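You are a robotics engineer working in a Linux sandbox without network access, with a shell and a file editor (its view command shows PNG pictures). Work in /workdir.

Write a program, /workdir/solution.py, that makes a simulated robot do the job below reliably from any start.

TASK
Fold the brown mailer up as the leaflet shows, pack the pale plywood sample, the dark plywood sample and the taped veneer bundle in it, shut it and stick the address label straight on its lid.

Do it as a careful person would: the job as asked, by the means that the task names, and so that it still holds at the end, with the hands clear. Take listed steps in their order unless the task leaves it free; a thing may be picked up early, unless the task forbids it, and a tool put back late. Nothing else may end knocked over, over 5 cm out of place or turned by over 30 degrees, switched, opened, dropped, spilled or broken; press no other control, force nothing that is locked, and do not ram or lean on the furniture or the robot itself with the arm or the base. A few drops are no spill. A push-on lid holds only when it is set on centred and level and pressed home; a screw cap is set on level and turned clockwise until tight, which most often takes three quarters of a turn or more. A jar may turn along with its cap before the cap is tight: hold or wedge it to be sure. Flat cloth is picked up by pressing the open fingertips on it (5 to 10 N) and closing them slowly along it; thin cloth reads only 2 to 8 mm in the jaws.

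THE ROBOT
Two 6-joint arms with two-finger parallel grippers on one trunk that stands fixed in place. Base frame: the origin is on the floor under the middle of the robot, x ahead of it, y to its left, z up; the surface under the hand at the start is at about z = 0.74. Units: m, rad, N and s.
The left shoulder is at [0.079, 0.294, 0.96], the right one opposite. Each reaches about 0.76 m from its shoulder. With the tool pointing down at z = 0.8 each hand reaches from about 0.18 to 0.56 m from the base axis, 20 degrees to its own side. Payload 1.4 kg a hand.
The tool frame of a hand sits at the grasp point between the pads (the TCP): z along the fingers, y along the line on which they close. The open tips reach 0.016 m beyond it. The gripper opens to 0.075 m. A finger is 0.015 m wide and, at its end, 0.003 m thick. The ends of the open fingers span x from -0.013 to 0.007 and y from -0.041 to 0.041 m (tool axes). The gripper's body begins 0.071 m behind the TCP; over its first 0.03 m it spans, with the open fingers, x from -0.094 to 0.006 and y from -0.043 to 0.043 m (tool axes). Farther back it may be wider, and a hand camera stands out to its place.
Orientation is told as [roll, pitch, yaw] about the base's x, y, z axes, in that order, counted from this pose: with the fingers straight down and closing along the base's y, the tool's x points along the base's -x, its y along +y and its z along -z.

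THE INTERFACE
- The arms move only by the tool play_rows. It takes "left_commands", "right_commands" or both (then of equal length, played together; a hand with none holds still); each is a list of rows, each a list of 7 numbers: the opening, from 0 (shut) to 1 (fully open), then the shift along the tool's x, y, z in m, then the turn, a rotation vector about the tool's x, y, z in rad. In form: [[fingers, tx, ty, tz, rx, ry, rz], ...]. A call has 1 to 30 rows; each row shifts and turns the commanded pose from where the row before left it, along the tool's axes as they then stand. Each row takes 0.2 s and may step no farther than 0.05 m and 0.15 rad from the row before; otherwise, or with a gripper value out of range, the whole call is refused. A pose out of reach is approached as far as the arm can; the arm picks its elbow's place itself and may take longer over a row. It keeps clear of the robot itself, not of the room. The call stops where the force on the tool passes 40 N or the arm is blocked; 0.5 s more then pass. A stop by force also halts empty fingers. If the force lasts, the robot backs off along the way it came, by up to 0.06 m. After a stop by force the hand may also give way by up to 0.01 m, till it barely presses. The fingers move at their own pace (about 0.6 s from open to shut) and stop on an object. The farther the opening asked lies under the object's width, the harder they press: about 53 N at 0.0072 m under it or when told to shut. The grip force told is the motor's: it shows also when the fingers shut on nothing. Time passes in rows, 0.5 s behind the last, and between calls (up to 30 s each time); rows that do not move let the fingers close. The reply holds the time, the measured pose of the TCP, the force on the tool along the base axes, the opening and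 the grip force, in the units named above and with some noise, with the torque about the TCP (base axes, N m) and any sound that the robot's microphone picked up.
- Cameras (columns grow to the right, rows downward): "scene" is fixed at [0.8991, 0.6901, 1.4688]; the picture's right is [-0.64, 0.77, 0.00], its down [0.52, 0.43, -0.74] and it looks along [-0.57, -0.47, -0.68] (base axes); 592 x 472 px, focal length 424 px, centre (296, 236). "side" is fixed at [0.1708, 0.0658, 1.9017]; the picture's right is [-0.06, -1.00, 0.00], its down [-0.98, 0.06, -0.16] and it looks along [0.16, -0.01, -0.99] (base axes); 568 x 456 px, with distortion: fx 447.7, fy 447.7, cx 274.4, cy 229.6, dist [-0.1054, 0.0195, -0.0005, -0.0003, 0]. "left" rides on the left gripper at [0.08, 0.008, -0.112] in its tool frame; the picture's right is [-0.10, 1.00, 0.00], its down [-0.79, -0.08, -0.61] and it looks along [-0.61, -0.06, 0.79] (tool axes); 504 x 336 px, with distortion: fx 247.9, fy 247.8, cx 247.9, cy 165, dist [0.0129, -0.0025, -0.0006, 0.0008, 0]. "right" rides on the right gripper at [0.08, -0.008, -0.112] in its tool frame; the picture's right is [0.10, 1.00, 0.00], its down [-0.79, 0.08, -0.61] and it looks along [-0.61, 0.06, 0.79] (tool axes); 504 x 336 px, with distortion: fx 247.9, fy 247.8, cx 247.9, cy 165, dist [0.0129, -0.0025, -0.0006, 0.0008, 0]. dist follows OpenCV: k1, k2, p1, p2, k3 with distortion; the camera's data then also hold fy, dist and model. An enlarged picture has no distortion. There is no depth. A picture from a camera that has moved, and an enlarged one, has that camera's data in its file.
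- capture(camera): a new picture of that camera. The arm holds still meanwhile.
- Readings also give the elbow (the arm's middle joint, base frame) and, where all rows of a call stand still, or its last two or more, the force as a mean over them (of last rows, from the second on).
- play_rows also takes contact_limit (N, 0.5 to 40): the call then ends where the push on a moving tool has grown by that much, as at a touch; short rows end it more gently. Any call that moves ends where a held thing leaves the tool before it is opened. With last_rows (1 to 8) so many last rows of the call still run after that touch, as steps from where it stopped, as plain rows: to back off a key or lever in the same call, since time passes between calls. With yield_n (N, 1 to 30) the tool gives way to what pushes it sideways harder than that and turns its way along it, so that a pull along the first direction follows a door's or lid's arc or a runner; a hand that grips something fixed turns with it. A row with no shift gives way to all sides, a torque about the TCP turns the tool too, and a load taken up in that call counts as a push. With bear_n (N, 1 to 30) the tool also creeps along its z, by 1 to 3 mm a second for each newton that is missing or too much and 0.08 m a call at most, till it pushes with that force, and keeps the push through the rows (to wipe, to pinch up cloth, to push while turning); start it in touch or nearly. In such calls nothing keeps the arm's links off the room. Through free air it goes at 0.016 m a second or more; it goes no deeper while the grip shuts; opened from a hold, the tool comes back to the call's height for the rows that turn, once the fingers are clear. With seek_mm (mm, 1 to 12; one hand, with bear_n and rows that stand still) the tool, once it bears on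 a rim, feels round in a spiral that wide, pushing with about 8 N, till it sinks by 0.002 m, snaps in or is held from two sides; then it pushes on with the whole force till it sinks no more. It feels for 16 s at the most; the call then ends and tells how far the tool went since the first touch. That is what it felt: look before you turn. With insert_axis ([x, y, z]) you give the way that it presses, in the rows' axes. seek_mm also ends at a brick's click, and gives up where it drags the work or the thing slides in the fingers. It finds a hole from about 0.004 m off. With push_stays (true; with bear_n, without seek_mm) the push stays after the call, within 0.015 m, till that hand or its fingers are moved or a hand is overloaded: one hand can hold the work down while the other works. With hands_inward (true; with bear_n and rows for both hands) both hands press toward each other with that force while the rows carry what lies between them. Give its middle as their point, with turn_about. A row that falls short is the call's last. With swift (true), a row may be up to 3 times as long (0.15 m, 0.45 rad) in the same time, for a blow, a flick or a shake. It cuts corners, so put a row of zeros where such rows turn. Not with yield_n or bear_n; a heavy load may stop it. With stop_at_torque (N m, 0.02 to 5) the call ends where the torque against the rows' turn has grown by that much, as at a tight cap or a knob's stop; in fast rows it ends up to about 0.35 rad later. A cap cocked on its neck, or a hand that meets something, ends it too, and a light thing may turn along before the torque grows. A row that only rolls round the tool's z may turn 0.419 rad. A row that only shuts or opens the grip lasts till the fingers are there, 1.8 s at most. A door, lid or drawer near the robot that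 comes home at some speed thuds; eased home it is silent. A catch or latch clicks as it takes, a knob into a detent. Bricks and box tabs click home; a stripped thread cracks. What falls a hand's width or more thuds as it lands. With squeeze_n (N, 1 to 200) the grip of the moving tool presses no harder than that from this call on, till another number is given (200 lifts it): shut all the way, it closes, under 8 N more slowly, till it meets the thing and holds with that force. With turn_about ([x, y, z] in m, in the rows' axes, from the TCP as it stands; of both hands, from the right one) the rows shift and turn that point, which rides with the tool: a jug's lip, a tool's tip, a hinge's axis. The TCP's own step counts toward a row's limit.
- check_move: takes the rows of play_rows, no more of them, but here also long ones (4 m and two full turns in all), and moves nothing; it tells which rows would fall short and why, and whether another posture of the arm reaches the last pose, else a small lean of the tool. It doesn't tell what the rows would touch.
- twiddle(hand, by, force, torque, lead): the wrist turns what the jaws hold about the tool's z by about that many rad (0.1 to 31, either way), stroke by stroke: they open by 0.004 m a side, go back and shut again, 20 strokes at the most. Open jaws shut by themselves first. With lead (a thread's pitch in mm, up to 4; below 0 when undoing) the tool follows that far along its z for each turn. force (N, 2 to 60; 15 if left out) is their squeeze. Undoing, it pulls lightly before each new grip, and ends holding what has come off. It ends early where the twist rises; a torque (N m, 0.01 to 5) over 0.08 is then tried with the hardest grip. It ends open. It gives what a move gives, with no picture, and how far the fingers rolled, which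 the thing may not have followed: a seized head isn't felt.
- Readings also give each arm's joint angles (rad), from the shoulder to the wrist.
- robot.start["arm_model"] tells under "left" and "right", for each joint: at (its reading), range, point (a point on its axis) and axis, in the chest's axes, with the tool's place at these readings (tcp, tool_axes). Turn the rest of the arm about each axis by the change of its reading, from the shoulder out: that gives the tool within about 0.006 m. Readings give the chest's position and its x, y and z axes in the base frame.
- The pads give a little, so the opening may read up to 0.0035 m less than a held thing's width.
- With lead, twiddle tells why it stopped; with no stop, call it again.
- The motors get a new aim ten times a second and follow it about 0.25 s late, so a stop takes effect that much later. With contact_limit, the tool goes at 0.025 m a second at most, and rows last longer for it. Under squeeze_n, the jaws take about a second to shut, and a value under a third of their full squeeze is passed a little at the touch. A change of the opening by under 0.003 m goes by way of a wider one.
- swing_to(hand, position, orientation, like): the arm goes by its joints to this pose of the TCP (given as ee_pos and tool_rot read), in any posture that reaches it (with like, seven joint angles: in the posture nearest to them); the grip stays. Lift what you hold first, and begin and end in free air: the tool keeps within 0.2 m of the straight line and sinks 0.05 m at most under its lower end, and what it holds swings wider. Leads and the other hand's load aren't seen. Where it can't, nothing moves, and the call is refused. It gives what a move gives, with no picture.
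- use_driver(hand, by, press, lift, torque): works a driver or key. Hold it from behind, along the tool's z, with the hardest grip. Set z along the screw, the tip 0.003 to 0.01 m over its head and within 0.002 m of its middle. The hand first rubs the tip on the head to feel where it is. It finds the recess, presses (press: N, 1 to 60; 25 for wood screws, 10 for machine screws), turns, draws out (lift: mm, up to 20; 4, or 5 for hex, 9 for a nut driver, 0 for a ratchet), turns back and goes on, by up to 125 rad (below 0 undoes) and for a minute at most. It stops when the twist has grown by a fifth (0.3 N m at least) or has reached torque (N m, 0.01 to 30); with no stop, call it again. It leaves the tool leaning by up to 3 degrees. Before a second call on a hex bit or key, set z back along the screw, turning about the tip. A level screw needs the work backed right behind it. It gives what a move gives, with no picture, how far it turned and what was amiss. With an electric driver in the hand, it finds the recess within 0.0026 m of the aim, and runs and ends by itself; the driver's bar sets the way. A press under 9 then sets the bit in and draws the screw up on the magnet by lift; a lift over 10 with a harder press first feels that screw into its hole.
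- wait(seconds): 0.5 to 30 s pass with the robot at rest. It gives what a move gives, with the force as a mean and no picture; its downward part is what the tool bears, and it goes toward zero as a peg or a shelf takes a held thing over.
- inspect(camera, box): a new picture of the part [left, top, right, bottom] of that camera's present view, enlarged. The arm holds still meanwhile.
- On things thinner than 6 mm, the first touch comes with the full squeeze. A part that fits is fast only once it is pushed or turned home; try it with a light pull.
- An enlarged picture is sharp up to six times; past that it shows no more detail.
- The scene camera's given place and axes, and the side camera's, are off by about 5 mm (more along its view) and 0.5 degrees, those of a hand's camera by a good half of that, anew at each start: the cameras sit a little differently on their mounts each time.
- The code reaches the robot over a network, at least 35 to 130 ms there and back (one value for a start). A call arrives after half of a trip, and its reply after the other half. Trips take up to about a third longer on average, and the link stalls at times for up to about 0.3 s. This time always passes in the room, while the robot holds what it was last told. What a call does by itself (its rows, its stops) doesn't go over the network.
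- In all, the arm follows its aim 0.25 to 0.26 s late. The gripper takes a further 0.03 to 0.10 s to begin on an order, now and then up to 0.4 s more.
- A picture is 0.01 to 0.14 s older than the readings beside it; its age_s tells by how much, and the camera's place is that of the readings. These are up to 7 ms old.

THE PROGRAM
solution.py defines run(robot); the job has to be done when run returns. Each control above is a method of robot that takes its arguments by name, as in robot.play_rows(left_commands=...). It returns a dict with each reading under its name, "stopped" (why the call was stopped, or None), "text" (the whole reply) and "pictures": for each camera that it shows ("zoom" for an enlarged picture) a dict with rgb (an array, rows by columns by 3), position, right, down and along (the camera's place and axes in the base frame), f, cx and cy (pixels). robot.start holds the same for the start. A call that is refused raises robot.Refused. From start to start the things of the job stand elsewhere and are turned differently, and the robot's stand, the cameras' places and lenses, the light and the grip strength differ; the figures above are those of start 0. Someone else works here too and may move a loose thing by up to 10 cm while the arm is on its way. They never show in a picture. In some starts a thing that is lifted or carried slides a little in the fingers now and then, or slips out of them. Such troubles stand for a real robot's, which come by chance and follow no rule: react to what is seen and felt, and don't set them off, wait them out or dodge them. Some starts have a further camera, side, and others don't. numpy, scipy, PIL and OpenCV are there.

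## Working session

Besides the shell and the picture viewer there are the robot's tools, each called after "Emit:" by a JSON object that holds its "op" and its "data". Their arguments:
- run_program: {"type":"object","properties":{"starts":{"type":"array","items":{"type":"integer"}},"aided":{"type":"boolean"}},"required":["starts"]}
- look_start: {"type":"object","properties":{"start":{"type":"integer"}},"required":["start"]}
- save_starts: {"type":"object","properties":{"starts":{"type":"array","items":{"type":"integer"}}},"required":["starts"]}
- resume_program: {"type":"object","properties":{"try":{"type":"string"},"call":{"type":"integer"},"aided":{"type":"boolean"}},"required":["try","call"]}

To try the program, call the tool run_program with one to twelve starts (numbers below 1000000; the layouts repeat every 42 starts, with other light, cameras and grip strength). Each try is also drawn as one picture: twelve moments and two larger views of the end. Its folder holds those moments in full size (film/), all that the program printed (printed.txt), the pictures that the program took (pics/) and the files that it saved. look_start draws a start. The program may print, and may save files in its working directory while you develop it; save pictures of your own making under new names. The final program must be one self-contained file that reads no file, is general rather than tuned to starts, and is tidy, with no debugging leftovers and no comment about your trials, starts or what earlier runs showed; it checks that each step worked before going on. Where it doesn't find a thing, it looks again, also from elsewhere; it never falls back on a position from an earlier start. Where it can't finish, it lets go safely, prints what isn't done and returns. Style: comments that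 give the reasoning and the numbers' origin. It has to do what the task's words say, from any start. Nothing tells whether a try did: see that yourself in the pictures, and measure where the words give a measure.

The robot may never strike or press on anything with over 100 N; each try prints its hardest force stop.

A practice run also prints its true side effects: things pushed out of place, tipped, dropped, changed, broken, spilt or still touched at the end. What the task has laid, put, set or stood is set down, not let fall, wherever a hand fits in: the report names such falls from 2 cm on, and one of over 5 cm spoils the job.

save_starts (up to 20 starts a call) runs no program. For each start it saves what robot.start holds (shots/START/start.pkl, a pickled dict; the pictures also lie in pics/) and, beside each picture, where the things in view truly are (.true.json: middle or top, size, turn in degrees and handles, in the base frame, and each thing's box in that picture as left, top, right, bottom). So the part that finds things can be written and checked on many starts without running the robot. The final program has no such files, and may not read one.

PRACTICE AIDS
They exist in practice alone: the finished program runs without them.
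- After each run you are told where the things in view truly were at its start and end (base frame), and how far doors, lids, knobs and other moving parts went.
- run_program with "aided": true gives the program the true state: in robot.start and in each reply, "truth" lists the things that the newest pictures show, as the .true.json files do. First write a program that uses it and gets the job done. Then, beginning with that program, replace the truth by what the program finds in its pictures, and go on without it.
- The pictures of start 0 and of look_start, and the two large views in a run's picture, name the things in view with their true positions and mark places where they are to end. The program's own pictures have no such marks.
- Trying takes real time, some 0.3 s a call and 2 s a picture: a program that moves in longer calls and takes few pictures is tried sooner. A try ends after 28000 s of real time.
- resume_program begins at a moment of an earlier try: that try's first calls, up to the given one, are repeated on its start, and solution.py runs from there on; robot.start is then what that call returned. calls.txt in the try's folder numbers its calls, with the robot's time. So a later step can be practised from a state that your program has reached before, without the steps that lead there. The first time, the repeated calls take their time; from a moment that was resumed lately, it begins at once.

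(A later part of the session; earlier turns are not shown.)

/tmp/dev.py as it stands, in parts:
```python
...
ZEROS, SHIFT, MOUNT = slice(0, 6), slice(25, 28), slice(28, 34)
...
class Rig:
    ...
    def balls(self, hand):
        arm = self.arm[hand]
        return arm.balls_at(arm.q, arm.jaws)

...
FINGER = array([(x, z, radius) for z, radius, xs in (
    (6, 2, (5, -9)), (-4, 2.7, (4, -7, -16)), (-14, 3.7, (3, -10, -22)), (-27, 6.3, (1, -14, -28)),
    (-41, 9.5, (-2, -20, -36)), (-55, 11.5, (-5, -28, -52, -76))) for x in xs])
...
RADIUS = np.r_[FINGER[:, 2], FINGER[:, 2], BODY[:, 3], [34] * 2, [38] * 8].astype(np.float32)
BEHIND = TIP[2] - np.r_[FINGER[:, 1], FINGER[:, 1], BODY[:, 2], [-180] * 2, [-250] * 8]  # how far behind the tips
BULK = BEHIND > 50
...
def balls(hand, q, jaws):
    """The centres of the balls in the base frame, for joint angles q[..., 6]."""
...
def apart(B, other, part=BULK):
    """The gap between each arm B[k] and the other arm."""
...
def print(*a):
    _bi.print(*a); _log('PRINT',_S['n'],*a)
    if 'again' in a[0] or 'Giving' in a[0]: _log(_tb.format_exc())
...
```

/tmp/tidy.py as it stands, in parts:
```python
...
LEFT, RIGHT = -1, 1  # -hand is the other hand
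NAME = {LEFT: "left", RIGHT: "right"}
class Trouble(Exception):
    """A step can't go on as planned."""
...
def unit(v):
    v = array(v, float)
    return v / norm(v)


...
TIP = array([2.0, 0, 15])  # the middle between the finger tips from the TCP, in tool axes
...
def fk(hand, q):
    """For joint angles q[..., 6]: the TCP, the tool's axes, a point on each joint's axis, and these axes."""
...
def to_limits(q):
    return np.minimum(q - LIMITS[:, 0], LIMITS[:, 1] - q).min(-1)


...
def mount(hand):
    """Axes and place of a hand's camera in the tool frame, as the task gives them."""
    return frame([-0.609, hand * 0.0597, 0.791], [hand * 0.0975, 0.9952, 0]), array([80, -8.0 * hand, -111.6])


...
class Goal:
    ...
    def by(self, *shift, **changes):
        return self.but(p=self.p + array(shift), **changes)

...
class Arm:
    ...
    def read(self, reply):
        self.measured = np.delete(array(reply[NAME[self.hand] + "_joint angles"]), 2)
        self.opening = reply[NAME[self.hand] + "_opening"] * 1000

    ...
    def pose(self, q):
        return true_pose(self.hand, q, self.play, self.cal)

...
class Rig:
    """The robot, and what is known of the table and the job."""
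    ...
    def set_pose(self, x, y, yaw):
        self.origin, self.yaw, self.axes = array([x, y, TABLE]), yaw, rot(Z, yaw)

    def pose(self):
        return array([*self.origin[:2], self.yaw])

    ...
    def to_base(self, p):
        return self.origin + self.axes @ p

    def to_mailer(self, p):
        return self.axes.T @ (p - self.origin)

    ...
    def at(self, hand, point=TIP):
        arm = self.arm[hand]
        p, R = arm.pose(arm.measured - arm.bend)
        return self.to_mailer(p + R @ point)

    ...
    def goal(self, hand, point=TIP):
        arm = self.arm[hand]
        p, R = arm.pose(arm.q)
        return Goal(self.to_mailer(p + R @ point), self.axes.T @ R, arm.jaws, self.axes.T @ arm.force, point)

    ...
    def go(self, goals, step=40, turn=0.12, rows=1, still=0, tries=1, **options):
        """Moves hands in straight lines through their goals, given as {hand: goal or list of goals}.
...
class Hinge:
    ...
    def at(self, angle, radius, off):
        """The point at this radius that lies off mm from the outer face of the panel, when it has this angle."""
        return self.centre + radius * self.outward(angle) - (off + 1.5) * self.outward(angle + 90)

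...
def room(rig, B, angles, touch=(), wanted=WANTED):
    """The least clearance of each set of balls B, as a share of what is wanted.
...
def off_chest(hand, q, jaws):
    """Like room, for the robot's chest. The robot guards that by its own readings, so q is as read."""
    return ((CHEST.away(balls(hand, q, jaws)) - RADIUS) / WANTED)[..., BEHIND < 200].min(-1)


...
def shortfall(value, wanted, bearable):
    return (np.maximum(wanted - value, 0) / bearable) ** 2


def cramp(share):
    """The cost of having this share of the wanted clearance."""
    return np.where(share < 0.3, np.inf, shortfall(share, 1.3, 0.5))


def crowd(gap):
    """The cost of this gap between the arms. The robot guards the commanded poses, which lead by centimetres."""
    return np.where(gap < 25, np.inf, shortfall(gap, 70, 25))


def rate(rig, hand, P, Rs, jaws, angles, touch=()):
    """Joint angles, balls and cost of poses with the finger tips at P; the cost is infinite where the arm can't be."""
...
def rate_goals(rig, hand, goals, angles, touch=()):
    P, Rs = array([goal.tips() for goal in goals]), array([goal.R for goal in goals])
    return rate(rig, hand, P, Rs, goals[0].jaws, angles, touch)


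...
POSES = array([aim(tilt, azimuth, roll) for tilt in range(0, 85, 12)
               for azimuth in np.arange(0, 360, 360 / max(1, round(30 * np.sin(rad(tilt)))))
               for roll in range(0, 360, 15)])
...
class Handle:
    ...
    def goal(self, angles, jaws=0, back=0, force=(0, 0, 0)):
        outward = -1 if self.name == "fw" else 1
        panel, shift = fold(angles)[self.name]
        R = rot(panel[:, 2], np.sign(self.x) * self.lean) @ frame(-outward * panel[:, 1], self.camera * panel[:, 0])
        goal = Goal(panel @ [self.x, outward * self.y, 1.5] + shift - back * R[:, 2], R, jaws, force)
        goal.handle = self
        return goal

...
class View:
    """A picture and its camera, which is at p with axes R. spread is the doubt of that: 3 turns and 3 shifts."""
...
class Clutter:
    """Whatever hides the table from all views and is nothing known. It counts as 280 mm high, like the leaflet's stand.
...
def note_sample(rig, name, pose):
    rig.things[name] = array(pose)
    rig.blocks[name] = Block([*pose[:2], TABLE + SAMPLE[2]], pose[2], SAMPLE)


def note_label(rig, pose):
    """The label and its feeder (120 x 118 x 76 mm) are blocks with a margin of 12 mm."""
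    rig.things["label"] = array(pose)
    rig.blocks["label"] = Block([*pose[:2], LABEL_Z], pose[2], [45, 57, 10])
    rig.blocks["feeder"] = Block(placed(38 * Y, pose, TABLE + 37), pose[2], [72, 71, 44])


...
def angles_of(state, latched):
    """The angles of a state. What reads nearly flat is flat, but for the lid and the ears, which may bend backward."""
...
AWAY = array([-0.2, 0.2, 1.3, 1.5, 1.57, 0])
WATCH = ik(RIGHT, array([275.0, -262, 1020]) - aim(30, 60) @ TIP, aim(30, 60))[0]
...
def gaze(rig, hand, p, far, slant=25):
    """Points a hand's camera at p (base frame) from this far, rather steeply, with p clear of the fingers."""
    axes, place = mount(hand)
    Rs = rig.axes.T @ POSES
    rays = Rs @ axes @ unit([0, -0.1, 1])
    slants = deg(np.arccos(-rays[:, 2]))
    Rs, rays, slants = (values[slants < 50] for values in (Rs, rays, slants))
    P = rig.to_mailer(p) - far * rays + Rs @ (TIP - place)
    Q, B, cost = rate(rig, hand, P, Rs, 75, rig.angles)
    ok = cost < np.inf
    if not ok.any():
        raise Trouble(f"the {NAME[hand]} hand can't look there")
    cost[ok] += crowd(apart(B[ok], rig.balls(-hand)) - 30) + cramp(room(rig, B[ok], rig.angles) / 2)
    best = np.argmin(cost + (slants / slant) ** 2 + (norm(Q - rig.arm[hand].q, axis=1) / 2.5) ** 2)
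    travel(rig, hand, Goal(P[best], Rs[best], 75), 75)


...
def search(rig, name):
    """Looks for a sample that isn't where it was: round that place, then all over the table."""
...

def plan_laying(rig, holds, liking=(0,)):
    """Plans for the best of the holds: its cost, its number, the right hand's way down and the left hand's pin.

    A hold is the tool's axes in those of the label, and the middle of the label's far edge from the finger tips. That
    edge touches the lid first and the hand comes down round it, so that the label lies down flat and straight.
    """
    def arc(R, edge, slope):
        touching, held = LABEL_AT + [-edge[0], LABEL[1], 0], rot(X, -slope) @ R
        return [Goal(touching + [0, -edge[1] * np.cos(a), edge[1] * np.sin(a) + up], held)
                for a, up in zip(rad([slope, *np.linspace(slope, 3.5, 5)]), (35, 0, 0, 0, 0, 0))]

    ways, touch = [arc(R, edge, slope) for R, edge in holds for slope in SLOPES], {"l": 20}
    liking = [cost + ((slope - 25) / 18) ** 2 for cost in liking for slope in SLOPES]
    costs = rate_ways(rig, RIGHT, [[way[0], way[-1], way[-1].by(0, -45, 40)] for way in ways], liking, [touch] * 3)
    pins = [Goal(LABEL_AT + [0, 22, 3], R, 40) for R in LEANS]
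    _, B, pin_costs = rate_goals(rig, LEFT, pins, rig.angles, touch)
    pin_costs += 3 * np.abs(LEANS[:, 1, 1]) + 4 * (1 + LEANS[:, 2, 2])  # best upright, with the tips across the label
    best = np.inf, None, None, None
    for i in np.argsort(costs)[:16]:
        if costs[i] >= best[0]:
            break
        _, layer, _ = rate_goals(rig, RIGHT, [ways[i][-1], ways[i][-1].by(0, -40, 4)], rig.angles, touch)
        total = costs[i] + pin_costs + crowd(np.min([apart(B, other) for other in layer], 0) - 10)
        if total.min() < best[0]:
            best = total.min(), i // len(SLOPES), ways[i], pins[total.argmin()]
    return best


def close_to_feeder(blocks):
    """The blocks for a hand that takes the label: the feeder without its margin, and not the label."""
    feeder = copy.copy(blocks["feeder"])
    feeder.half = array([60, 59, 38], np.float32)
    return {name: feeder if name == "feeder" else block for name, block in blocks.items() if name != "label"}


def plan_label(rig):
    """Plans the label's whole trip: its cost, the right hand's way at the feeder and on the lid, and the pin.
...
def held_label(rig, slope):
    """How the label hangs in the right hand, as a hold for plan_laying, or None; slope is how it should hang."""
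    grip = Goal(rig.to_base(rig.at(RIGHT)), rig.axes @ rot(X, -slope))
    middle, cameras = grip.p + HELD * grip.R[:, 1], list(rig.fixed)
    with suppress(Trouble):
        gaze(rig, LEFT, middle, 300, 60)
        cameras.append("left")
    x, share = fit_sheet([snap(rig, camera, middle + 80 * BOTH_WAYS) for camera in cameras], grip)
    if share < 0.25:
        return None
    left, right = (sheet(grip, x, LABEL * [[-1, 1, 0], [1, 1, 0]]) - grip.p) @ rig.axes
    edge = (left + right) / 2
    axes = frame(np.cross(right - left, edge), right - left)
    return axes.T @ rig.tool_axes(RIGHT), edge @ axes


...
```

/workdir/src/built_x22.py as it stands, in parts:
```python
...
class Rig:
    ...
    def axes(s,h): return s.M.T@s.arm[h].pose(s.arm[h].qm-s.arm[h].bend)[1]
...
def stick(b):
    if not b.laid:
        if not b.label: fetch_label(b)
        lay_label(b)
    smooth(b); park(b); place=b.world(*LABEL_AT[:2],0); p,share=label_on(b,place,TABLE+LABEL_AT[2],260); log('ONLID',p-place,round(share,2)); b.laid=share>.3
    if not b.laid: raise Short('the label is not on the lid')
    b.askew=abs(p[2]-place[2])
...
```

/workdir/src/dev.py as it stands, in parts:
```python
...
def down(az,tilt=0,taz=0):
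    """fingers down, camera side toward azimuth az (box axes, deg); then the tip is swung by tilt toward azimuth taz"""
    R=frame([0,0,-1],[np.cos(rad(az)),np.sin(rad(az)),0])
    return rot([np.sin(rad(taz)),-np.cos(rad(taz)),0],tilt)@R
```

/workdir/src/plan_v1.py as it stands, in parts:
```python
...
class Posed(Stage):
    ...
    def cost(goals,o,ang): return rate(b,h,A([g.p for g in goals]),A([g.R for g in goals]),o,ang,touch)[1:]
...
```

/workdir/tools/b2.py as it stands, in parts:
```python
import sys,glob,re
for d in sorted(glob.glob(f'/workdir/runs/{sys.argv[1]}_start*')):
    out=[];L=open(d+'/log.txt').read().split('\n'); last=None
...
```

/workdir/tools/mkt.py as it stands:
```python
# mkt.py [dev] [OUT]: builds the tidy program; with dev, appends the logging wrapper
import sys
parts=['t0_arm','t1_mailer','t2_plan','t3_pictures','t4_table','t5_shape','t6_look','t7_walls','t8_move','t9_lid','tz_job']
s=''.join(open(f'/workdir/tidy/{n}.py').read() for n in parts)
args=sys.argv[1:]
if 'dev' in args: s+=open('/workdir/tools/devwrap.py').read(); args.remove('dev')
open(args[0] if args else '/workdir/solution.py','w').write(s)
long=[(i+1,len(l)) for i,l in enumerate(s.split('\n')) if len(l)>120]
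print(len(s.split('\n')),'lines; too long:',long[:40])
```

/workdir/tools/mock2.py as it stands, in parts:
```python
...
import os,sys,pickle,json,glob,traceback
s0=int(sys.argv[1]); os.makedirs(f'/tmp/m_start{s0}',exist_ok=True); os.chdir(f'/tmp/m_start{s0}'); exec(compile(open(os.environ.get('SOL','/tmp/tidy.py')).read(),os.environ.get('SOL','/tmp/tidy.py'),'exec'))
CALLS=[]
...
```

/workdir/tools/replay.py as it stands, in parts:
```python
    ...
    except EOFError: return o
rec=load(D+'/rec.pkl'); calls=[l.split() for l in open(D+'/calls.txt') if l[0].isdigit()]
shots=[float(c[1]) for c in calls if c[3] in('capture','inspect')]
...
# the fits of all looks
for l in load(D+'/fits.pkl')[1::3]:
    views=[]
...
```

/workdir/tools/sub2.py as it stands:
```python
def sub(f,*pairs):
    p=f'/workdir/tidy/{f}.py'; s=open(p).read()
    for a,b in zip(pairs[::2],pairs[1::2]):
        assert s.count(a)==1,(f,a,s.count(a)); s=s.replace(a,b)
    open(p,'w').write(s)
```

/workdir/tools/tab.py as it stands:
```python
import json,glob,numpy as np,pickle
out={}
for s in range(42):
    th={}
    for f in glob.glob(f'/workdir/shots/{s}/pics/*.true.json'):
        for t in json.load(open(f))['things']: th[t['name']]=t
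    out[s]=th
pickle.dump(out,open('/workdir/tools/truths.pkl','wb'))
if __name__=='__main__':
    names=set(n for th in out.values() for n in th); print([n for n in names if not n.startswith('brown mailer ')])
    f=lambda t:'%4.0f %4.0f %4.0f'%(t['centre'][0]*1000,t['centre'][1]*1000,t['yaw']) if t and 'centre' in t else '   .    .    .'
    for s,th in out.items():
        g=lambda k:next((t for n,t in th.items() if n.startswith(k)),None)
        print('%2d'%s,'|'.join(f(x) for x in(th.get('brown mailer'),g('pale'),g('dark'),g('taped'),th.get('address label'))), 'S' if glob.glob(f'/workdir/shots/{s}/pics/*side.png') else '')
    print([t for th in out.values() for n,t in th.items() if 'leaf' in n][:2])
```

```bash
cd /workdir; for s in 353 354 359; do echo == $s; sed -n '/STEP stick/,$p' runs/073_start$s/log.txt | grep -v "^    \^\|^    ~\|^$" | cut -c1-170 | grep -v "in new\|r=old\|^    [a-z]" | head -32; done; echo; grep -h "^  call" runs/073_*/log.txt | grep -v None | cut -c1-200 | sed 's/.*\] //; s/[0-9]\+/N/g' | sort | uniq -c; grep -A9 "STEP fold the wings" runs/073_start354/log.txt | cut -c1-160 | head -30
```

```text
== 353
STEP stick the label on ['label'] False call 619 t 1155.7 cpu 63
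  cost 0.0
  label on feeder 621 [492, -228, -110] 0.51
  sheet 632 [1, -1, -2, -4, 0, 0, 4] 1.0
PRINT 633 Trying again: a hand fell short of its goal.
Traceback (most recent call last):
  File "solution.py", line 3476, in do_steps
  File "solution.py", line 3440, in perform
  File "solution.py", line 3326, in stick_label
  File "solution.py", line 3289, in lay_label
  File "solution.py", line 381, in go
  File "solution.py", line 470, in play
  File "solution.py", line 510, in fell_short
<run_path>.Blocked: a hand fell short of its goal
  fit 642 0.92 [363, 16, -129] fw88 bw83 l98 tf76 rfe90 rbe90 row90 rwt82 riw96 rlw99 lfe90 lbe90 low90 lwt82 liw96 llw101
STEP stick the label on ['label'] True call 642 t 1197.5 cpu 67
  cost 0.0
  sheet 652 [1, -1, -2, -5, -1, 1, 1] 1.0
  label on lid 684 [-3.5, 3.8, 0.6] 1.0
  label on lid 684 [0.0, 0.0, 0.0] 0.0
  label on lid 684 [0.0, 0.0, 0.0] 0.0
  fit 689 0.92 [361, 14, -129] fw88 bw84 l98 tf75 rfe90 rbe90 row90 rwt82 riw96 rlw99 lfe90 lbe90 low90 lwt82 liw96 llw101
PRINT 689 Done: the mailer is packed and shut, and its label is straight to 1 degrees.
END calls 689 t 1285.8 cpu 69
== 354
STEP stick the label on ['label'] False call 713 t 1288.5 cpu 93
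  cost 0.0
  label on feeder 715 [454, -341, -85] 0.91
  sheet 727 [0, -1, 1, -4, 0, 1, 1] 0.71
PRINT 741 Trying again: a hand fell short of its goal.
Traceback (most recent call last):
  File "solution.py", line 3476, in do_steps
  File "solution.py", line 3440, in perform
  File "solution.py", line 3326, in stick_label
  File "solution.py", line 3297, in lay_label
  File "solution.py", line 381, in go
  File "solution.py", line 470, in play
  File "solution.py", line 510, in fell_short
<run_path>.Blocked: a hand fell short of its goal
  call 746 t 1349.5 [] stopped in row 16 (right hand): the arm was blocked (arm near the robot's body); the commanded pose is now the measured one
  fit 754 0.93 [427, 7, -106] fw87 bw83 l99 tf77 rfe90 rbe90 row90 rwt82 riw96 rlw103 lfe90 lbe90 low90 lwt82 liw96 llw103
STEP stick the label on ['label'] True call 754 t 1358.3 cpu 97
  cost 0.0
  label on lid 773 [-0.3, 5.8, 0.7] 1.0
  label on lid 773 [-0.8, 2.5, 2.8] 0.71
  label on lid 773 [-1.4, 0.4, 1.0] 0.08
  fit 778 0.93 [427, 7, -106] fw87 bw83 l99 tf77 rfe90 rbe90 row90 rwt82 riw96 rlw103 lfe90 lbe90 low90 lwt82 liw96 llw103
PRINT 778 Done: the mailer is packed and shut, and its label is straight to 1 degrees.
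END calls 778 t 1402.8 cpu 98
== 359
STEP stick the label on ['label'] False call 629 t 1117.5 cpu 79
  cost 0.0
  label on feeder 631 [548, -261, -78] 0.68
  sheet 643 [2, 3, 0, -2, 1, 1, 8] 0.98
PRINT 657 Trying again: a hand fell short of its goal.
Traceback (most recent call last):
  File "solution.py", line 3476, in do_steps
  File "solution.py", line 3440, in perform
  File "solution.py", line 3326, in stick_label
  File "solution.py", line 3297, in lay_label
  File "solution.py", line 381, in go
  File "solution.py", line 470, in play
  File "solution.py", line 510, in fell_short
<run_path>.Blocked: a hand fell short of its goal
  fit 668 0.9 [429, 82, -105] fw88 bw83 l99 tf77 rfe90 rbe90 row90 rwt82 riw96 rlw96 lfe90 lbe90 low90 lwt82 liw96 llw103
STEP stick the label on ['label'] True call 668 t 1179.4 cpu 82
  cost 0.0
  label on lid 687 [-6.1, 7.4, 0.2] 1.0
  label on lid 687 [0.0, 0.0, 0.0] 0.0
  label on lid 687 [0.0, 0.0, 0.0] 0.0
  fit 692 0.92 [428, 82, -105] fw88 bw83 l99 tf77 rfe90 rbe90 row90 rwt82 riw96 rlw96 lfe90 lbe90 low90 lwt82 liw96 llw103
PRINT 692 Done: the mailer is packed and shut, and its label is straight to 0 degrees.
END calls 692 t 1217.0 cpu 84

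      1 stopped (right hand): the held thing left the tool; the commanded pose is now the measured one
      7 stopped in row N (left hand): the held thing left the tool; the commanded pose is now the measured one
      1 stopped in row N (right hand): the arm was blocked (arm near the robot's body); the commanded pose is now the measured one
      1 stopped in row N (right hand): the force on the tool passed its limit at N N (the readings are from after the stop); the commanded pose is now the me
      9 stopped in row N (right hand): the held thing left the tool; the commanded pose is now the measured one
STEP fold the wings ['rlw', 'llw'] False call 536 t 944.8 cpu 71
  cost 2.9
  fit 563 0.95 [404, 50, -126] fw91 bw91 rfe90 rbe90 row90 rwt82 riw96 lfe90 lbe90 low90 lwt82 liw96
STEP fold the wings ['rlw', 'llw'] False call 563 t 993.5 cpu 74
  cost 5.0
  fit 591 0.94 [406, 50, -126] fw88 bw83 rfe90 rbe90 row90 rwt82 riw96 rlw90 lfe90 lbe90 low90 lwt82 liw96
STEP fold the wings ['rlw', 'llw'] True call 591 t 1051.2 cpu 78
  cost 0.1
  slide 591 [406, 50, -126] [426, 10, -108]
  fit 605 0.95 [421, 13, -107] fw88 bw84 rfe90 rbe90 row90 rwt82 riw96 rlw90 lfe90 lbe90 low90 lwt82 liw96
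  cost 0.2
  fit 629 0.95 [421, 13, -107] fw88 bw84 rfe90 rbe90 row90 rwt82 riw96 rlw103 lfe90 lbe90 low90 lwt82 liw96
STEP fold the wings ['llw'] False call 629 t 1128.9 cpu 87
  cost 3.0
  fit 658 0.95 [422, 13, -107] fw87 bw84 rfe90 rbe90 row90 rwt82 riw96 rlw102 lfe90 lbe90 low90 lwt82 liw96 llw104
STEP fold the tuck flap ['tf'] False call 658 t 1184.5 cpu 89
  cost 4.9
  fit 678 0.95 [423, 13, -106] fw87 bw84 tf51 rfe90 rbe90 row90 rwt82 riw96 rlw103 lfe90 lbe90 low90 lwt82 liw96 llw103
STEP shut the lid ['l'] False call 678 t 1229.3 cpu 91
  cost 4.1
  fit 713 0.93 [424, 8, -106] fw87 bw83 l99 tf77 rfe90 rbe90 row90 rwt82 riw96 rlw103 lfe90 lbe90 low90 lwt82 liw96 llw103
STEP stick the label on ['label'] False call 713 t 1288.5 cpu 93
```

```bash
cd /workdir; sed -n '3289p;3297p' runs/073_start354/solution.py; cat > tools/r2.py <<'EOF'
# helpers for runs of the tidy dev build
import os,sys,pickle,glob,json
exec(compile(open(os.environ.get('SOL','/tmp/tidy.py')).read(),'/tmp/tidy.py','exec'))
np.set_printoptions(precision=1,suppress=True,linewidth=200)
def load(f):
    f=open(f,'rb'); o=[]
    try:
        while 1: o.append(pickle.load(f))
    except (EOFError,pickle.UnpicklingError): return o
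def rdir(run): return '/workdir/runs/'+run.replace('/','_start')
def recs(run): return {e[0]:e for e in load(rdir(run)+'/rec.pkl')}
def fits(run): return load(rdir(run)+'/fits.pkl')
def views_of(l):
    out=[]
    for d in l['views']:
        v=View({**d['pic'],'rgb':cv2.imdecode(d['pic']['rgb'],-1)}); v.R,v.p,v.spread=d['R'],d['p'],d['spread']; v.open=cv2.imdecode(d['open'],-1); out.append(v)
    return out
def rig_at(run,n):
    e=recs(run)[n]; l=[l for l in fits(run) if l['n']<=n][-1]
    class R: start=dict(e[2],pictures={})
    rig=Rig(R); rig.set_pose(*e[3]); rig.latched=l['latched']; rig.angles=angles_of(l['state'],l['latched']); rig.packed=l['packed']
    for h in NAME: vars(rig.arm[h]).update(e[1][h]); rig.arm[h].read(e[2])
    for k,p in l['things'].items():
        if k=='label': note_label(rig,p)
        elif k not in rig.packed: note_sample(rig,k,p)
    c=rig.blocks['clutter']=Clutter.__new__(Clutter); c.gap=l['clutter'].astype(np.float32); c.table=l['table']
    return rig
def trace(run,a,b):
    R=recs(run); rig=rig_at(run,a)
    for n in range(a,b+1):
        e=R[n]; rig.set_pose(*e[3]); s=f"{n} {e[2]['t']:.1f}"
        for h in NAME:
            vars(rig.arm[h]).update(e[1][h]); arm=rig.arm[h]
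            if np.abs(arm.q-WATCH).max()>.01 and np.abs(arm.q-AWAY).max()>.01: s+=f" {NAME[h][0]}{rig.at(h,arm.point).round()} d{(rig.at(h,arm.point)-rig.goal(h,arm.point).p).round()} F{(rig.axes.T@arm.force).round()} o{arm.opening:.0f}"
        print(s.replace('.]',']').replace('. ',' ').replace('  ',' '))
EOF
python3 tools/mkt.py /tmp/tidy.py; python3 - <<'EOF'
exec(open('/workdir/tools/r2.py').read())
for run,n in (('073/353',633),('073/354',741),('073/359',657)):
    e=recs(run)[n-1]; print(run,[l for l in e[2]['text'].split('\n') if 'reach' in l or 'short' in l])
    for k in (n-1,n):
        e=recs(run)[k]; a=e[1][1]; print(k,[l[:300] for l in e[2]['text'].split('\n') if 'reach' in l or 'short' in l],deg(a['q']),deg(a['measured']),fk(1,a['measured'])[0], off_chest(1,a['q'],10), deg(to_limits(a['q'])))
trace('073/354',528,562)
EOF
```

```text
        rig.go({RIGHT: way[0].by(0, 0, 10)}, step=15)
    rig.go({RIGHT: [way[-1].by(0, -24, 1, jaws=10), way[-1].by(0, -40, 4, jaws=10)]}, step=3)
3501 lines; too long: []
073/353 []
632 [] [ 64.5  47.2  67.   47.1 134.  -10.5] [ 64.4  47.2  66.9  47.2 133.9 -10.4] [377.5  81.4 901.7] 4.3611 40.89447690500174
633 ['right hand out of reach, approached as far as the arm can: row 1 (row 1: the arm would meet the other arm; short by 0.018 m and 0.017 rad)'] [ 63.7  46.1  65.5  48.7 134.1 -11.7] [ 64.4  47.2  66.9  47.2 133.9 -10.4] [377.5  81.4 901.7] 5.097272 39.33697923688668
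073/354 ['right hand out of reach, approached as far as the arm can: row 14 (row 14: the arm would meet the other arm; short by 0.004 m and 0.0 rad)']
740 ['right hand out of reach, approached as far as the arm can: row 14 (row 14: the arm would meet the other arm; short by 0.004 m and 0.0 rad)'] [ 64.4  44.3  93.7  34.1 136.8 -11.4] [ 63.7  44.1  93.5  33.4 136.4 -13.8] [351.8   1.3 823.5] 1.3604797 41.22271861467864
741 [] [ 63.7  44.1  93.5  33.4 136.4 -13.8] [ 63.6  44.2  93.5  33.3 136.3 -13.9] [352.4   1.  823. ] 1.6320359 41.59673592649779
073/359 ['right hand out of reach, approached as far as the arm can: row 8 (row 8: the arm would meet the other arm; short by 0.003 m and 0.0 rad)']
656 ['right hand out of reach, approached as far as the arm can: row 8 (row 8: the arm would meet the other arm; short by 0.003 m and 0.0 rad)'] [ 69.6  49.4  79.2  30.5 132.7 -19.1] [ 67.6  49.8  78.6  28.5 132.6 -22.6] [361.2 101.8 839.2] 0.6519505 45.34128426095458
657 [] [ 67.6  49.8  78.6  28.5 132.6 -22.6] [ 67.6  49.9  78.7  28.4 132.5 -22.7] [360.9 101.3 837.7] 1.4631418 45.43555315387429
528 934.8 r[ 1 -5 31] d[1 1 2] F[ 0 0 -2] o47
529 935.7 r[ 3 -6 28] d[ 3 0 -0] F[ 0 0 -2] o58
530 936.9 r[ -4 -3 110] d[-5 3 8] F[0 0 0] o58
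531 939.8 r[ -4 -3 110] d[-5 3 8] F[0 0 0] o58
532 944.8
533 944.8
534 944.8
535 944.8
536 944.8
537 950.5 r[171 106 142] d[3 1 1] F[0 0 0] o0
538 953.1 l[-76 -65 75] d[-2 -1 1] F[0 0 0] o28 r[171 107 143] d[2 1 1] F[0 0 0] o0
539 954.4 l[-29 -65 40] d[ 3 -2 2] F[0 0 0] o28 r[171 107 143] d[2 2 2] F[0 0 0] o0
540 956.4 l[-29 -66 38] d[ 3 -3 -0] F[0 0 0] o2 r[171 107 143] d[2 2 2] F[0 0 0] o0
541 957.7 l[-29 -65 39] d[ 3 -2 1] F[ 0  0 -12] o2 r[171 107 143] d[2 2 2] F[0 0 0] o0
542 959.3 l[-29 -65 39] d[ 3 -2 1] F[ 0  0 -12] o2 r[137 96 119] d[ 0 -1 2] F[0 0 0] o0
543 960.2 l[-29 -65 39] d[ 3 -2 1] F[ 0  0 -12] o2 r[138 79 117] d[ 1 -1 -1] F[0 0 0] o0
544 961.6 l[-29 -65 39] d[ 3 -2 1] F[ 0  0 -12] o2 r[136 60 122] d[-0 6 1] F[-1 -1 0] o0
545 962.5 l[-29 -65 39] d[ 3 -2 1] F[ 0  0 -12] o2 r[136 47 122] d[2 5 1] F[-1 -2 0] o0
546 963.3 l[-29 -65 39] d[ 3 -2 1] F[ 0  0 -12] o2 r[132 41 125] d[1 4 3] F[-2 -2 0] o0
547 964.0 l[-29 -65 39] d[ 3 -2 1] F[ 0  0 -12] o2 r[124 37 128] d[-2 5 5] F[-3 -2 0] o0
548 965.0 l[-29 -65 39] d[ 3 -2 1] F[ 0  0 -12] o2 r[112 36 134] d[-5 6 10] F[-3 -2 0] o0
549 966.0 l[-30 -65 39] d[ 2 -2 1] F[ 0  0 -12] o2 r[ 94 42 137] d[-9 8 13] F[-4 -1 0] o0
550 967.1 l[-31 -64 39] d[ 1 -1 1] F[ 0  0 -12] o2 r[ 78 56 138] d[-6 13 14] F[-4 1 -0] o0
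551 968.3 l[-35 -61 39] d[-3 2 1] F[ 0  0 -12] o2 r[ 78 96 142] d[ 9 35 22] F[-3 3 -0] o0
552 980.8 l[-36 -61 39] d[-4 2 1] F[ 0  0 -12] o2 r[ 77 94 142] d[ 8 34 22] F[-3 3 -0] o0
553 983.0 l[-36 -62 39] d[-4 1 1] F[ 0  0 -12] o2 r[ 97 43 143] d[-4 15 18] F[0 0 0] o0
554 983.9 l[-34 -65 39] d[-2 -2 1] F[ 0  0 -12] o2 r[117 14 161] d[ 3 15 8] F[0 0 0] o0
555 985.3 l[-33 -66 38] d[-1 -2 1] F[ 0 0 -3] o2 r[117 14 161] d[ 3 15 8] F[0 0 0] o0
556 986.6 l[-31 -72 35] d[ 0 -8 -3] F[0 0 0] o28 r[116 10 160] d[ 1 11 7] F[0 0 0] o0
557 987.8 l[-72 -67 74] d[ 1 -2 1] F[0 0 0] o28 r[116 10 160] d[ 1 11 7] F[0 0 0] o0
558 991.0 l[-72 -67 74] d[ 1 -2 1] F[0 0 0] o28
559 993.5
560 993.5
561 993.5
562 993.5
```

```bash
cd /workdir; python3 - <<'EOF'
exec(open('/workdir/tools/r2.py').read())
for run,n in (('073/353',633),('073/354',740),('073/359',656)):
    e=recs(run)[n]; print(run)
    for key in ('q','command','measured'):
        B={h:balls(h,e[1][h][key],e[1][h]['jaws']) for h in NAME}
        G=norm(B[1][:,None]-B[-1],axis=-1)-RADIUS[:,None]-RADIUS
        Gb=G.copy(); Gb[~BULK]=999; Gb[:,~BULK]=999
        i,j=np.unravel_index(G.argmin(),G.shape); k,m=np.unravel_index(Gb.argmin(),G.shape)
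        print(' ',key,G.min().round(),BEHIND[[i,j]],i,j,'bulk',Gb.min().round(),BEHIND[[k,m]],k,m,B[1][k],B[-1][m])
    B={h:balls(h,e[1][h]['q']+e[1][h]['cal'][:6],e[1][h]['jaws'])+e[1][h]['cal'][SHIFT] for h in NAME}; print('  true',apart(B[1],B[-1]))
print(len(FINGER),len(RADIUS))
# gaps over all calls of the run, by command
for s in range(348,360):
    R=recs(f'073/{s}'); out=[]
    for n,e in R.items():
        B={h:balls(h,e[1][h]['command'],e[1][h]['jaws']) for h in NAME}; g=apart(B[1],B[-1])
        if g<45: out.append((n,round(float(g))))
    print(s,sorted(out,key=lambda o:o[1])[:8])
EOF
```

```text
073/353
  q -15.0 [265. 129.] 61 51 bulk -15.0 [265. 129.] 61 51 [ 264.   112.6 1108.7] [ 260.6  134.8 1148.1]
  command -19.0 [265. 129.] 61 51 bulk -19.0 [265. 129.] 61 51 [ 265.1  110.3 1115.8] [ 260.6  134.8 1148.1]
  measured -3.0 [265. 129.] 61 51 bulk -3.0 [265. 129.] 61 51 [ 259.6  116.6 1094. ] [ 260.8  135.3 1148.1]
  true -17.356475087211017
073/354
  q 47.0 [265. 265.] 61 56 bulk 47.0 [265. 265.] 61 56 [ 238.3   72.6 1007.2] [ 282.7  167.7 1072.1]
  command 20.0 [195. 265.] 55 63 bulk 20.0 [195. 265.] 55 63 [265.5 146.3 957.2] [ 235.9  194.5 1030.1]
  measured 47.0 [265. 265.] 61 56 bulk 47.0 [265. 265.] 61 56 [ 243.    70.6 1009. ] [ 282.4  167.9 1072.9]
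  true 51.679922236209165
073/359
  q 34.0 [195. 265.] 55 62 bulk 34.0 [195. 265.] 55 62 [248.  205.4 981.5] [ 169.8  243.7 1042. ]
  command 5.0 [195. 265.] 55 63 bulk 5.0 [195. 265.] 55 63 [242.2 207.  997.6] [ 222.9  215.6 1071.7]
  measured 38.0 [195. 265.] 55 63 bulk 38.0 [195. 265.] 55 63 [266.6 201.5 984.4] [ 217.1  219.2 1081.1]
  true 46.83116295581718
18 64
348 [(692, 13), (693, 13), (694, 23), (691, 29), (683, 35), (690, 36), (99, 39), (695, 44)]
349 [(743, -38), (755, 27), (173, 33), (174, 34), (201, 36), (202, 37), (203, 37), (384, 37)]
350 [(149, 19), (150, 20), (719, 33), (720, 33), (151, 37)]
351 [(829, -19), (833, 1), (830, 20), (831, 20), (832, 20), (841, 31), (834, 35), (840, 38)]
352 [(894, -40), (895, -3), (896, -3), (897, -3), (902, 9), (901, 11), (900, 13), (898, 15)]
353 [(649, -35), (629, -34), (633, -19), (635, -9), (634, -3), (630, 0), (631, 0), (632, 0)]
354 [(740, 20), (738, 26), (739, 26), (741, 35), (745, 38), (315, 40), (316, 40), (737, 41)]
355 [(760, 31), (761, 31), (336, 38), (337, 38), (102, 40), (103, 42), (178, 43), (179, 43)]
356 [(227, 42), (228, 42), (866, 42)]
357 []
358 [(101, 39), (100, 40), (705, 40), (129, 41), (130, 41), (704, 41), (131, 42), (132, 43)]
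359 [(640, -17), (661, -14), (656, 5), (160, 21), (662, 21), (161, 22), (162, 22), (306, 23)]
```

```bash
cd /workdir; export OMP_NUM_THREADS=1; cat > /tmp/t.py <<'EOF'
import re,inspect
exec(open('/workdir/tools/r2.py').read())
src=open('/tmp/tidy.py').read(); a=src.index('def plan_laying'); b=src.index('def close_to_feeder'); f=src[a:b]
for s in range(348,360):
    L=open(rdir(f'073/{s}')+'/log.txt').read(); n=int(re.search(r'STEP stick.*call (\d+)',L)[1]); rig=rig_at(f'073/{s}',n); out=[]
    for off in (10,22,35):
        exec(f.replace('- 10)',f'- {off})')); c,w,down,pin=plan_label(rig)
        if pin:
            B=rate_goals(rig,LEFT,[pin],rig.angles,{'l':20})[1]; lay=rate_goals(rig,RIGHT,[down[-1],down[-1].by(0,-40,4)],rig.angles,{'l':20})[1]; out.append((round(float(c),1),round(float(min(apart(B,o)[0] for o in lay)))))
        else: out.append(None)
    m=int(re.search(r'  sheet (\d+)',L)[1]); R=recs(f'073/{s}'); m=max(k for k in range(n,m) if np.abs(R[k][1][-1]['q']-AWAY).max()<.01); rig=rig_at(f'073/{s}',m); rig.blocks.pop('label')
    p=rig.to_base(rig.at(RIGHT)+[0,32,-13]); res=[]
    for far in (240,300,380,450):
        axes, place = mount(LEFT); Rs = rig.axes.T @ POSES; rays = Rs @ axes @ unit([0, -0.1, 1]); sl = deg(np.arccos(-rays[:, 2])); r=[]
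        for lim in (50,80):
            k=sl<lim; P = rig.to_mailer(p) - far * rays[k] + Rs[k] @ (TIP - place); Q,B,cost=rate(rig,LEFT,P,Rs[k],75,rig.angles); ok=cost<np.inf
            cost[ok]+=crowd(apart(B[ok], rig.balls(RIGHT)) - 30) + cramp(room(rig, B[ok], rig.angles) / 2); r.append(round(float(cost.min()),1))
        res.append(r)
    print(s,rig.pose(),out,res,re.findall(r'sheet \d+ (.*)',L))
EOF
python3 /tmp/t.py
```

```text
348 [ 435.9   32.9 -105. ] [(5.5, 48), (7.0, 48), (11.9, 61)] [[inf, inf], [2.6, 2.6], [0.9, 0.9], [0.6, 0.3]] ['[-4, -2, -1, -4, 0, 0, 7] 0.97']
349 [ 428.8   10.  -105.2] [(6.7, 44), (9.0, 47), (12.7, 61)] [[inf, inf], [5.8, 5.8], [inf, 2.5], [1.7, 0.1]] ['[1, -3, 0, -2, 0, 0, 6] 1.0']
350 [380.2 -70.5 -85.7] [(5.6, 73), (6.1, 73), (7.1, 73)] [[0.5, 0.1], [0.1, 0.0], [0.0, 0.0], [0.0, 0.0]] ['[-5, 1, 1, -1, 0, 0, 7] 0.83']
351 [ 412.4  101.9 -101.9] [(9.5, 44), None, None] [[inf, inf], [4.8, 4.8], [inf, 3.5], [2.7, 0.8]] ['[0, -1, 1, -1, 1, 1, 10] 0.85']
352 [384.7 165.5 -92.9] [(10.5, 39), (13.1, 50), None] [[inf, inf], [inf, 4.0], [1.4, 1.2], [3.3, 1.7]] ['[-3, -1, -1, -2, -1, 1, 5] 0.51']
353 [ 397.7   99.5 -122. ] [(8.9, 36), (15.0, 48), None] [[inf, inf], [inf, 3.9], [inf, 2.3], [2.4, 0.8]] ['[1, -1, -2, -4, 0, 0, 4] 1.0', '[1, -1, -2, -5, -1, 1, 1] 1.0']
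354 [ 424.     8.4 -105.9] [(8.0, 39), (9.5, 52), (18.2, 61)] [[inf, inf], [3.2, 2.5], [2.3, 1.4], [1.2, 0.0]] ['[0, -1, 1, -4, 0, 1, 1] 0.71']
355 [432.9  50.5 -77.8] [(4.0, 70), (4.6, 70), (5.2, 87)] [[inf, 2.1], [1.6, 0.9], [0.8, 0.0], [0.1, 0.0]] ['[3, 5, -2, -2, 0, 1, 8] 0.83']
356 [398.4  77.4 -56.2] [(1.8, 75), (2.2, 75), (2.8, 101)] [[0.0, 0.0], [0.0, 0.0], [0.0, 0.0], [0.0, 0.0]] ['[-3, 0, -1, -4, -3, -1, 6] 0.79']
357 [413.2  69.8 -75.1] [(4.0, 87), (4.1, 87), (4.5, 87)] [[0.0, 0.0], [0.0, 0.0], [0.0, 0.0], [0.0, 0.0]] ['[-4, 0, 0, -3, -1, 0, 6] 0.83']
358 [418.9  33.8 -73.8] [(4.0, 87), (4.1, 87), (4.5, 87)] [[0.2, 0.0], [0.0, 0.0], [0.0, 0.0], [0.0, 0.0]] ['[-1, -1, 2, -2, 0, 1, 9] 0.91']
359 [ 427.7   85.1 -104.8] [(5.9, 47), (7.8, 47), (12.2, 61)] [[inf, inf], [inf, 2.1], [inf, 0.3], [1.5, 0.0]] ['[2, 3, 0, -2, 1, 1, 8] 0.98']
```

```bash
cd /workdir; export OMP_NUM_THREADS=1; python3 - <<'EOF'
exec(open('/workdir/tools/sub2.py').read())
sub('t6_look','''    ok = cost < np.inf
    if not ok.any():
        raise Trouble(f"the {NAME[hand]} hand can't look there")
    cost[ok] += crowd(apart(B[ok], rig.balls(-hand)) - 30) + cramp(room(rig, B[ok], rig.angles) / 2)
''','''    cost += crowd(apart(B, rig.balls(-hand)) - 30) + cramp(room(rig, B, rig.angles) / 2)
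    if cost.min() == np.inf:
        raise Trouble(f"the {NAME[hand]} hand can't look there")
''')
sub('t9_lid','gaze(rig, LEFT, middle, 300, 60)','gaze(rig, LEFT, middle, 450, 60)  # from this far it has room beside the right arm',
'''        total = costs[i] + pin_costs + crowd(np.min([apart(B, other) for other in layer], 0) - 10)
''','''        gaps = np.min([apart(B, other) for other in layer], 0)
        total = costs[i] + pin_costs + crowd(gaps - 10) + shortfall(gaps, 60, 10)
''','''    rig.go({RIGHT: [way[-1].by(0, -24, 1, jaws=10), way[-1].by(0, -40, 4, jaws=10)]}, step=3)
''','''    rig.go({RIGHT: way[-1].by(0, -18, 1, jaws=10)}, step=3)  # the jaws are over its last 13 mm
    with suppress(Blocked):  # farther back the right wrist may meet the left arm
        rig.go({RIGHT: way[-1].by(0, -40, 4, jaws=10)}, step=3)
''')
EOF
python3 tools/mkt.py /tmp/tidy.py; python3 tools/tab.py | sed -n '1p;25,43p' | cut -c1-150; V=1 timeout 500 python3 tools/mock2.py 25 2>&1 | tail -30
```

```text
3503 lines; too long: []
['label feeder', 'dark plywood sample', 'brown mailer', 'taped veneer bundle', 'address label', 'pale plywood sample']
23  284   49 -114| 318  443   36| 554  274  118| 416 -386  -14| 549 -256  -78 S
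24  424  -46 -108| 482  287 -141| 630  301  179| 507 -392  119| 647 -325 -116 S
25  266  229  -39| 331  592 -117| 196  486  -12| 218 -209  174| 502 -124  -98 S
26  309  -35  -75| 278  283  102| 490  361 -178| 321 -379   32| 575 -262  -92 S
27  468   27 -175| 270  331 -107| 537  278   23| 292 -281 -153| 477 -439  -93 S
28  438  194  -93| 326  511  -67| 652  427    8| 468 -326 -120| 581 -182  -60 S
29  262   95 -110| 288  401  -74| 466  379  120| 237 -254  -91| 322 -273 -112 S
30  461   12  -22| 334  434   51| 468  540  116| 289 -188   86| 515 -213  -90 S
31  429 -107   30| 576  291   19| 434  364 -161| 237 -396  115| 458 -350  -90 S
32  336  119  -87| 442  438  152| 565  319  164| 364 -212  -52| 628 -209  -66 S
33  448   -4 -111| 435  232   64| 637  325  -10| 499 -497   51| 698 -405 -107 S
34  357  -35  -83| 359  307  -39| 562  408   16| 282 -348 -132| 428 -327  -82 S
35  456  -53  -78| 347  272   39| 585  223 -144| 402 -358  -40| 566 -344  -60 S
36  371   99 -104| 333  433  -43| 543  417 -156| 353 -234  -15| 456 -265  -88 S
37  433   22  -87| 467  347 -161| 479  536  110| 360 -363 -102| 640 -236  -53 S
38  398 -119  -22| 291  197 -165| 462  261  -63| 296 -363   57| 458 -380 -111 S
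39  461  -16 -127| 386  362   89| 608  298  158| 370 -400   21| 594 -389 -123 S
40  327   81  -78| 358  541   92| 473  360  101| 621  -62  174| 385 -252  -86 S
41  462  -21  -88| 571  234  124| 401  331    1| 371 -337   48| 660 -330  -74 S
crease the front wall ['fw'] [ 306.  269. -129.] 145
raise the front wall ['fw'] [ 306.  269. -129.] 192
fold the back ears ['rbe', 'lbe'] [ 306.  269. -129.] 240
fold the back ears ['lbe'] [306.  89. -81.] 428
Trying again: no hand can slide the mailer.
FAIL ['raise the back wall']
start 25 time 451 cpu 58 calls 315
```

View /workdir/shots/25/pics/000_scene.png

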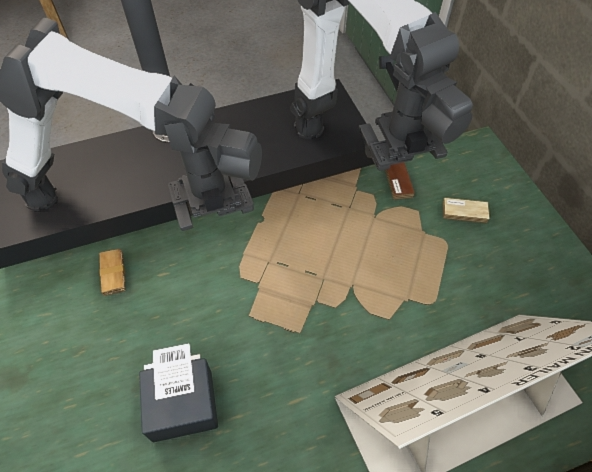

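```bash
cd /workdir; ls; ls tidy; wc -l tidy/* solution.py; ls runs | tail -15
```

```text
pics
runs
shots
solution.py
src
start0
tidy
tools
view
t0_arm.py
t1_mailer.py
t2_plan.py
t3_pictures.py
t4_table.py
t5_shape.py
t6_look.py
t7_walls.py
t8_move.py
t9_lid.py
tz_job.py
   546 tidy/t0_arm.py
   116 tidy/t1_mailer.py
   503 tidy/t2_plan.py
   335 tidy/t3_pictures.py
   208 tidy/t4_table.py
   279 tidy/t5_shape.py
   185 tidy/t6_look.py
   522 tidy/t7_walls.py
   305 tidy/t8_move.py
   342 tidy/t9_lid.py
   161 tidy/tz_job.py
  3500 solution.py
  7002 total
072_start345
072_start346
072_start347
073_start348
073_start349
073_start350
073_start351
073_start352
073_start353
073_start354
073_start355
073_start356
073_start357
073_start358
073_start359
```

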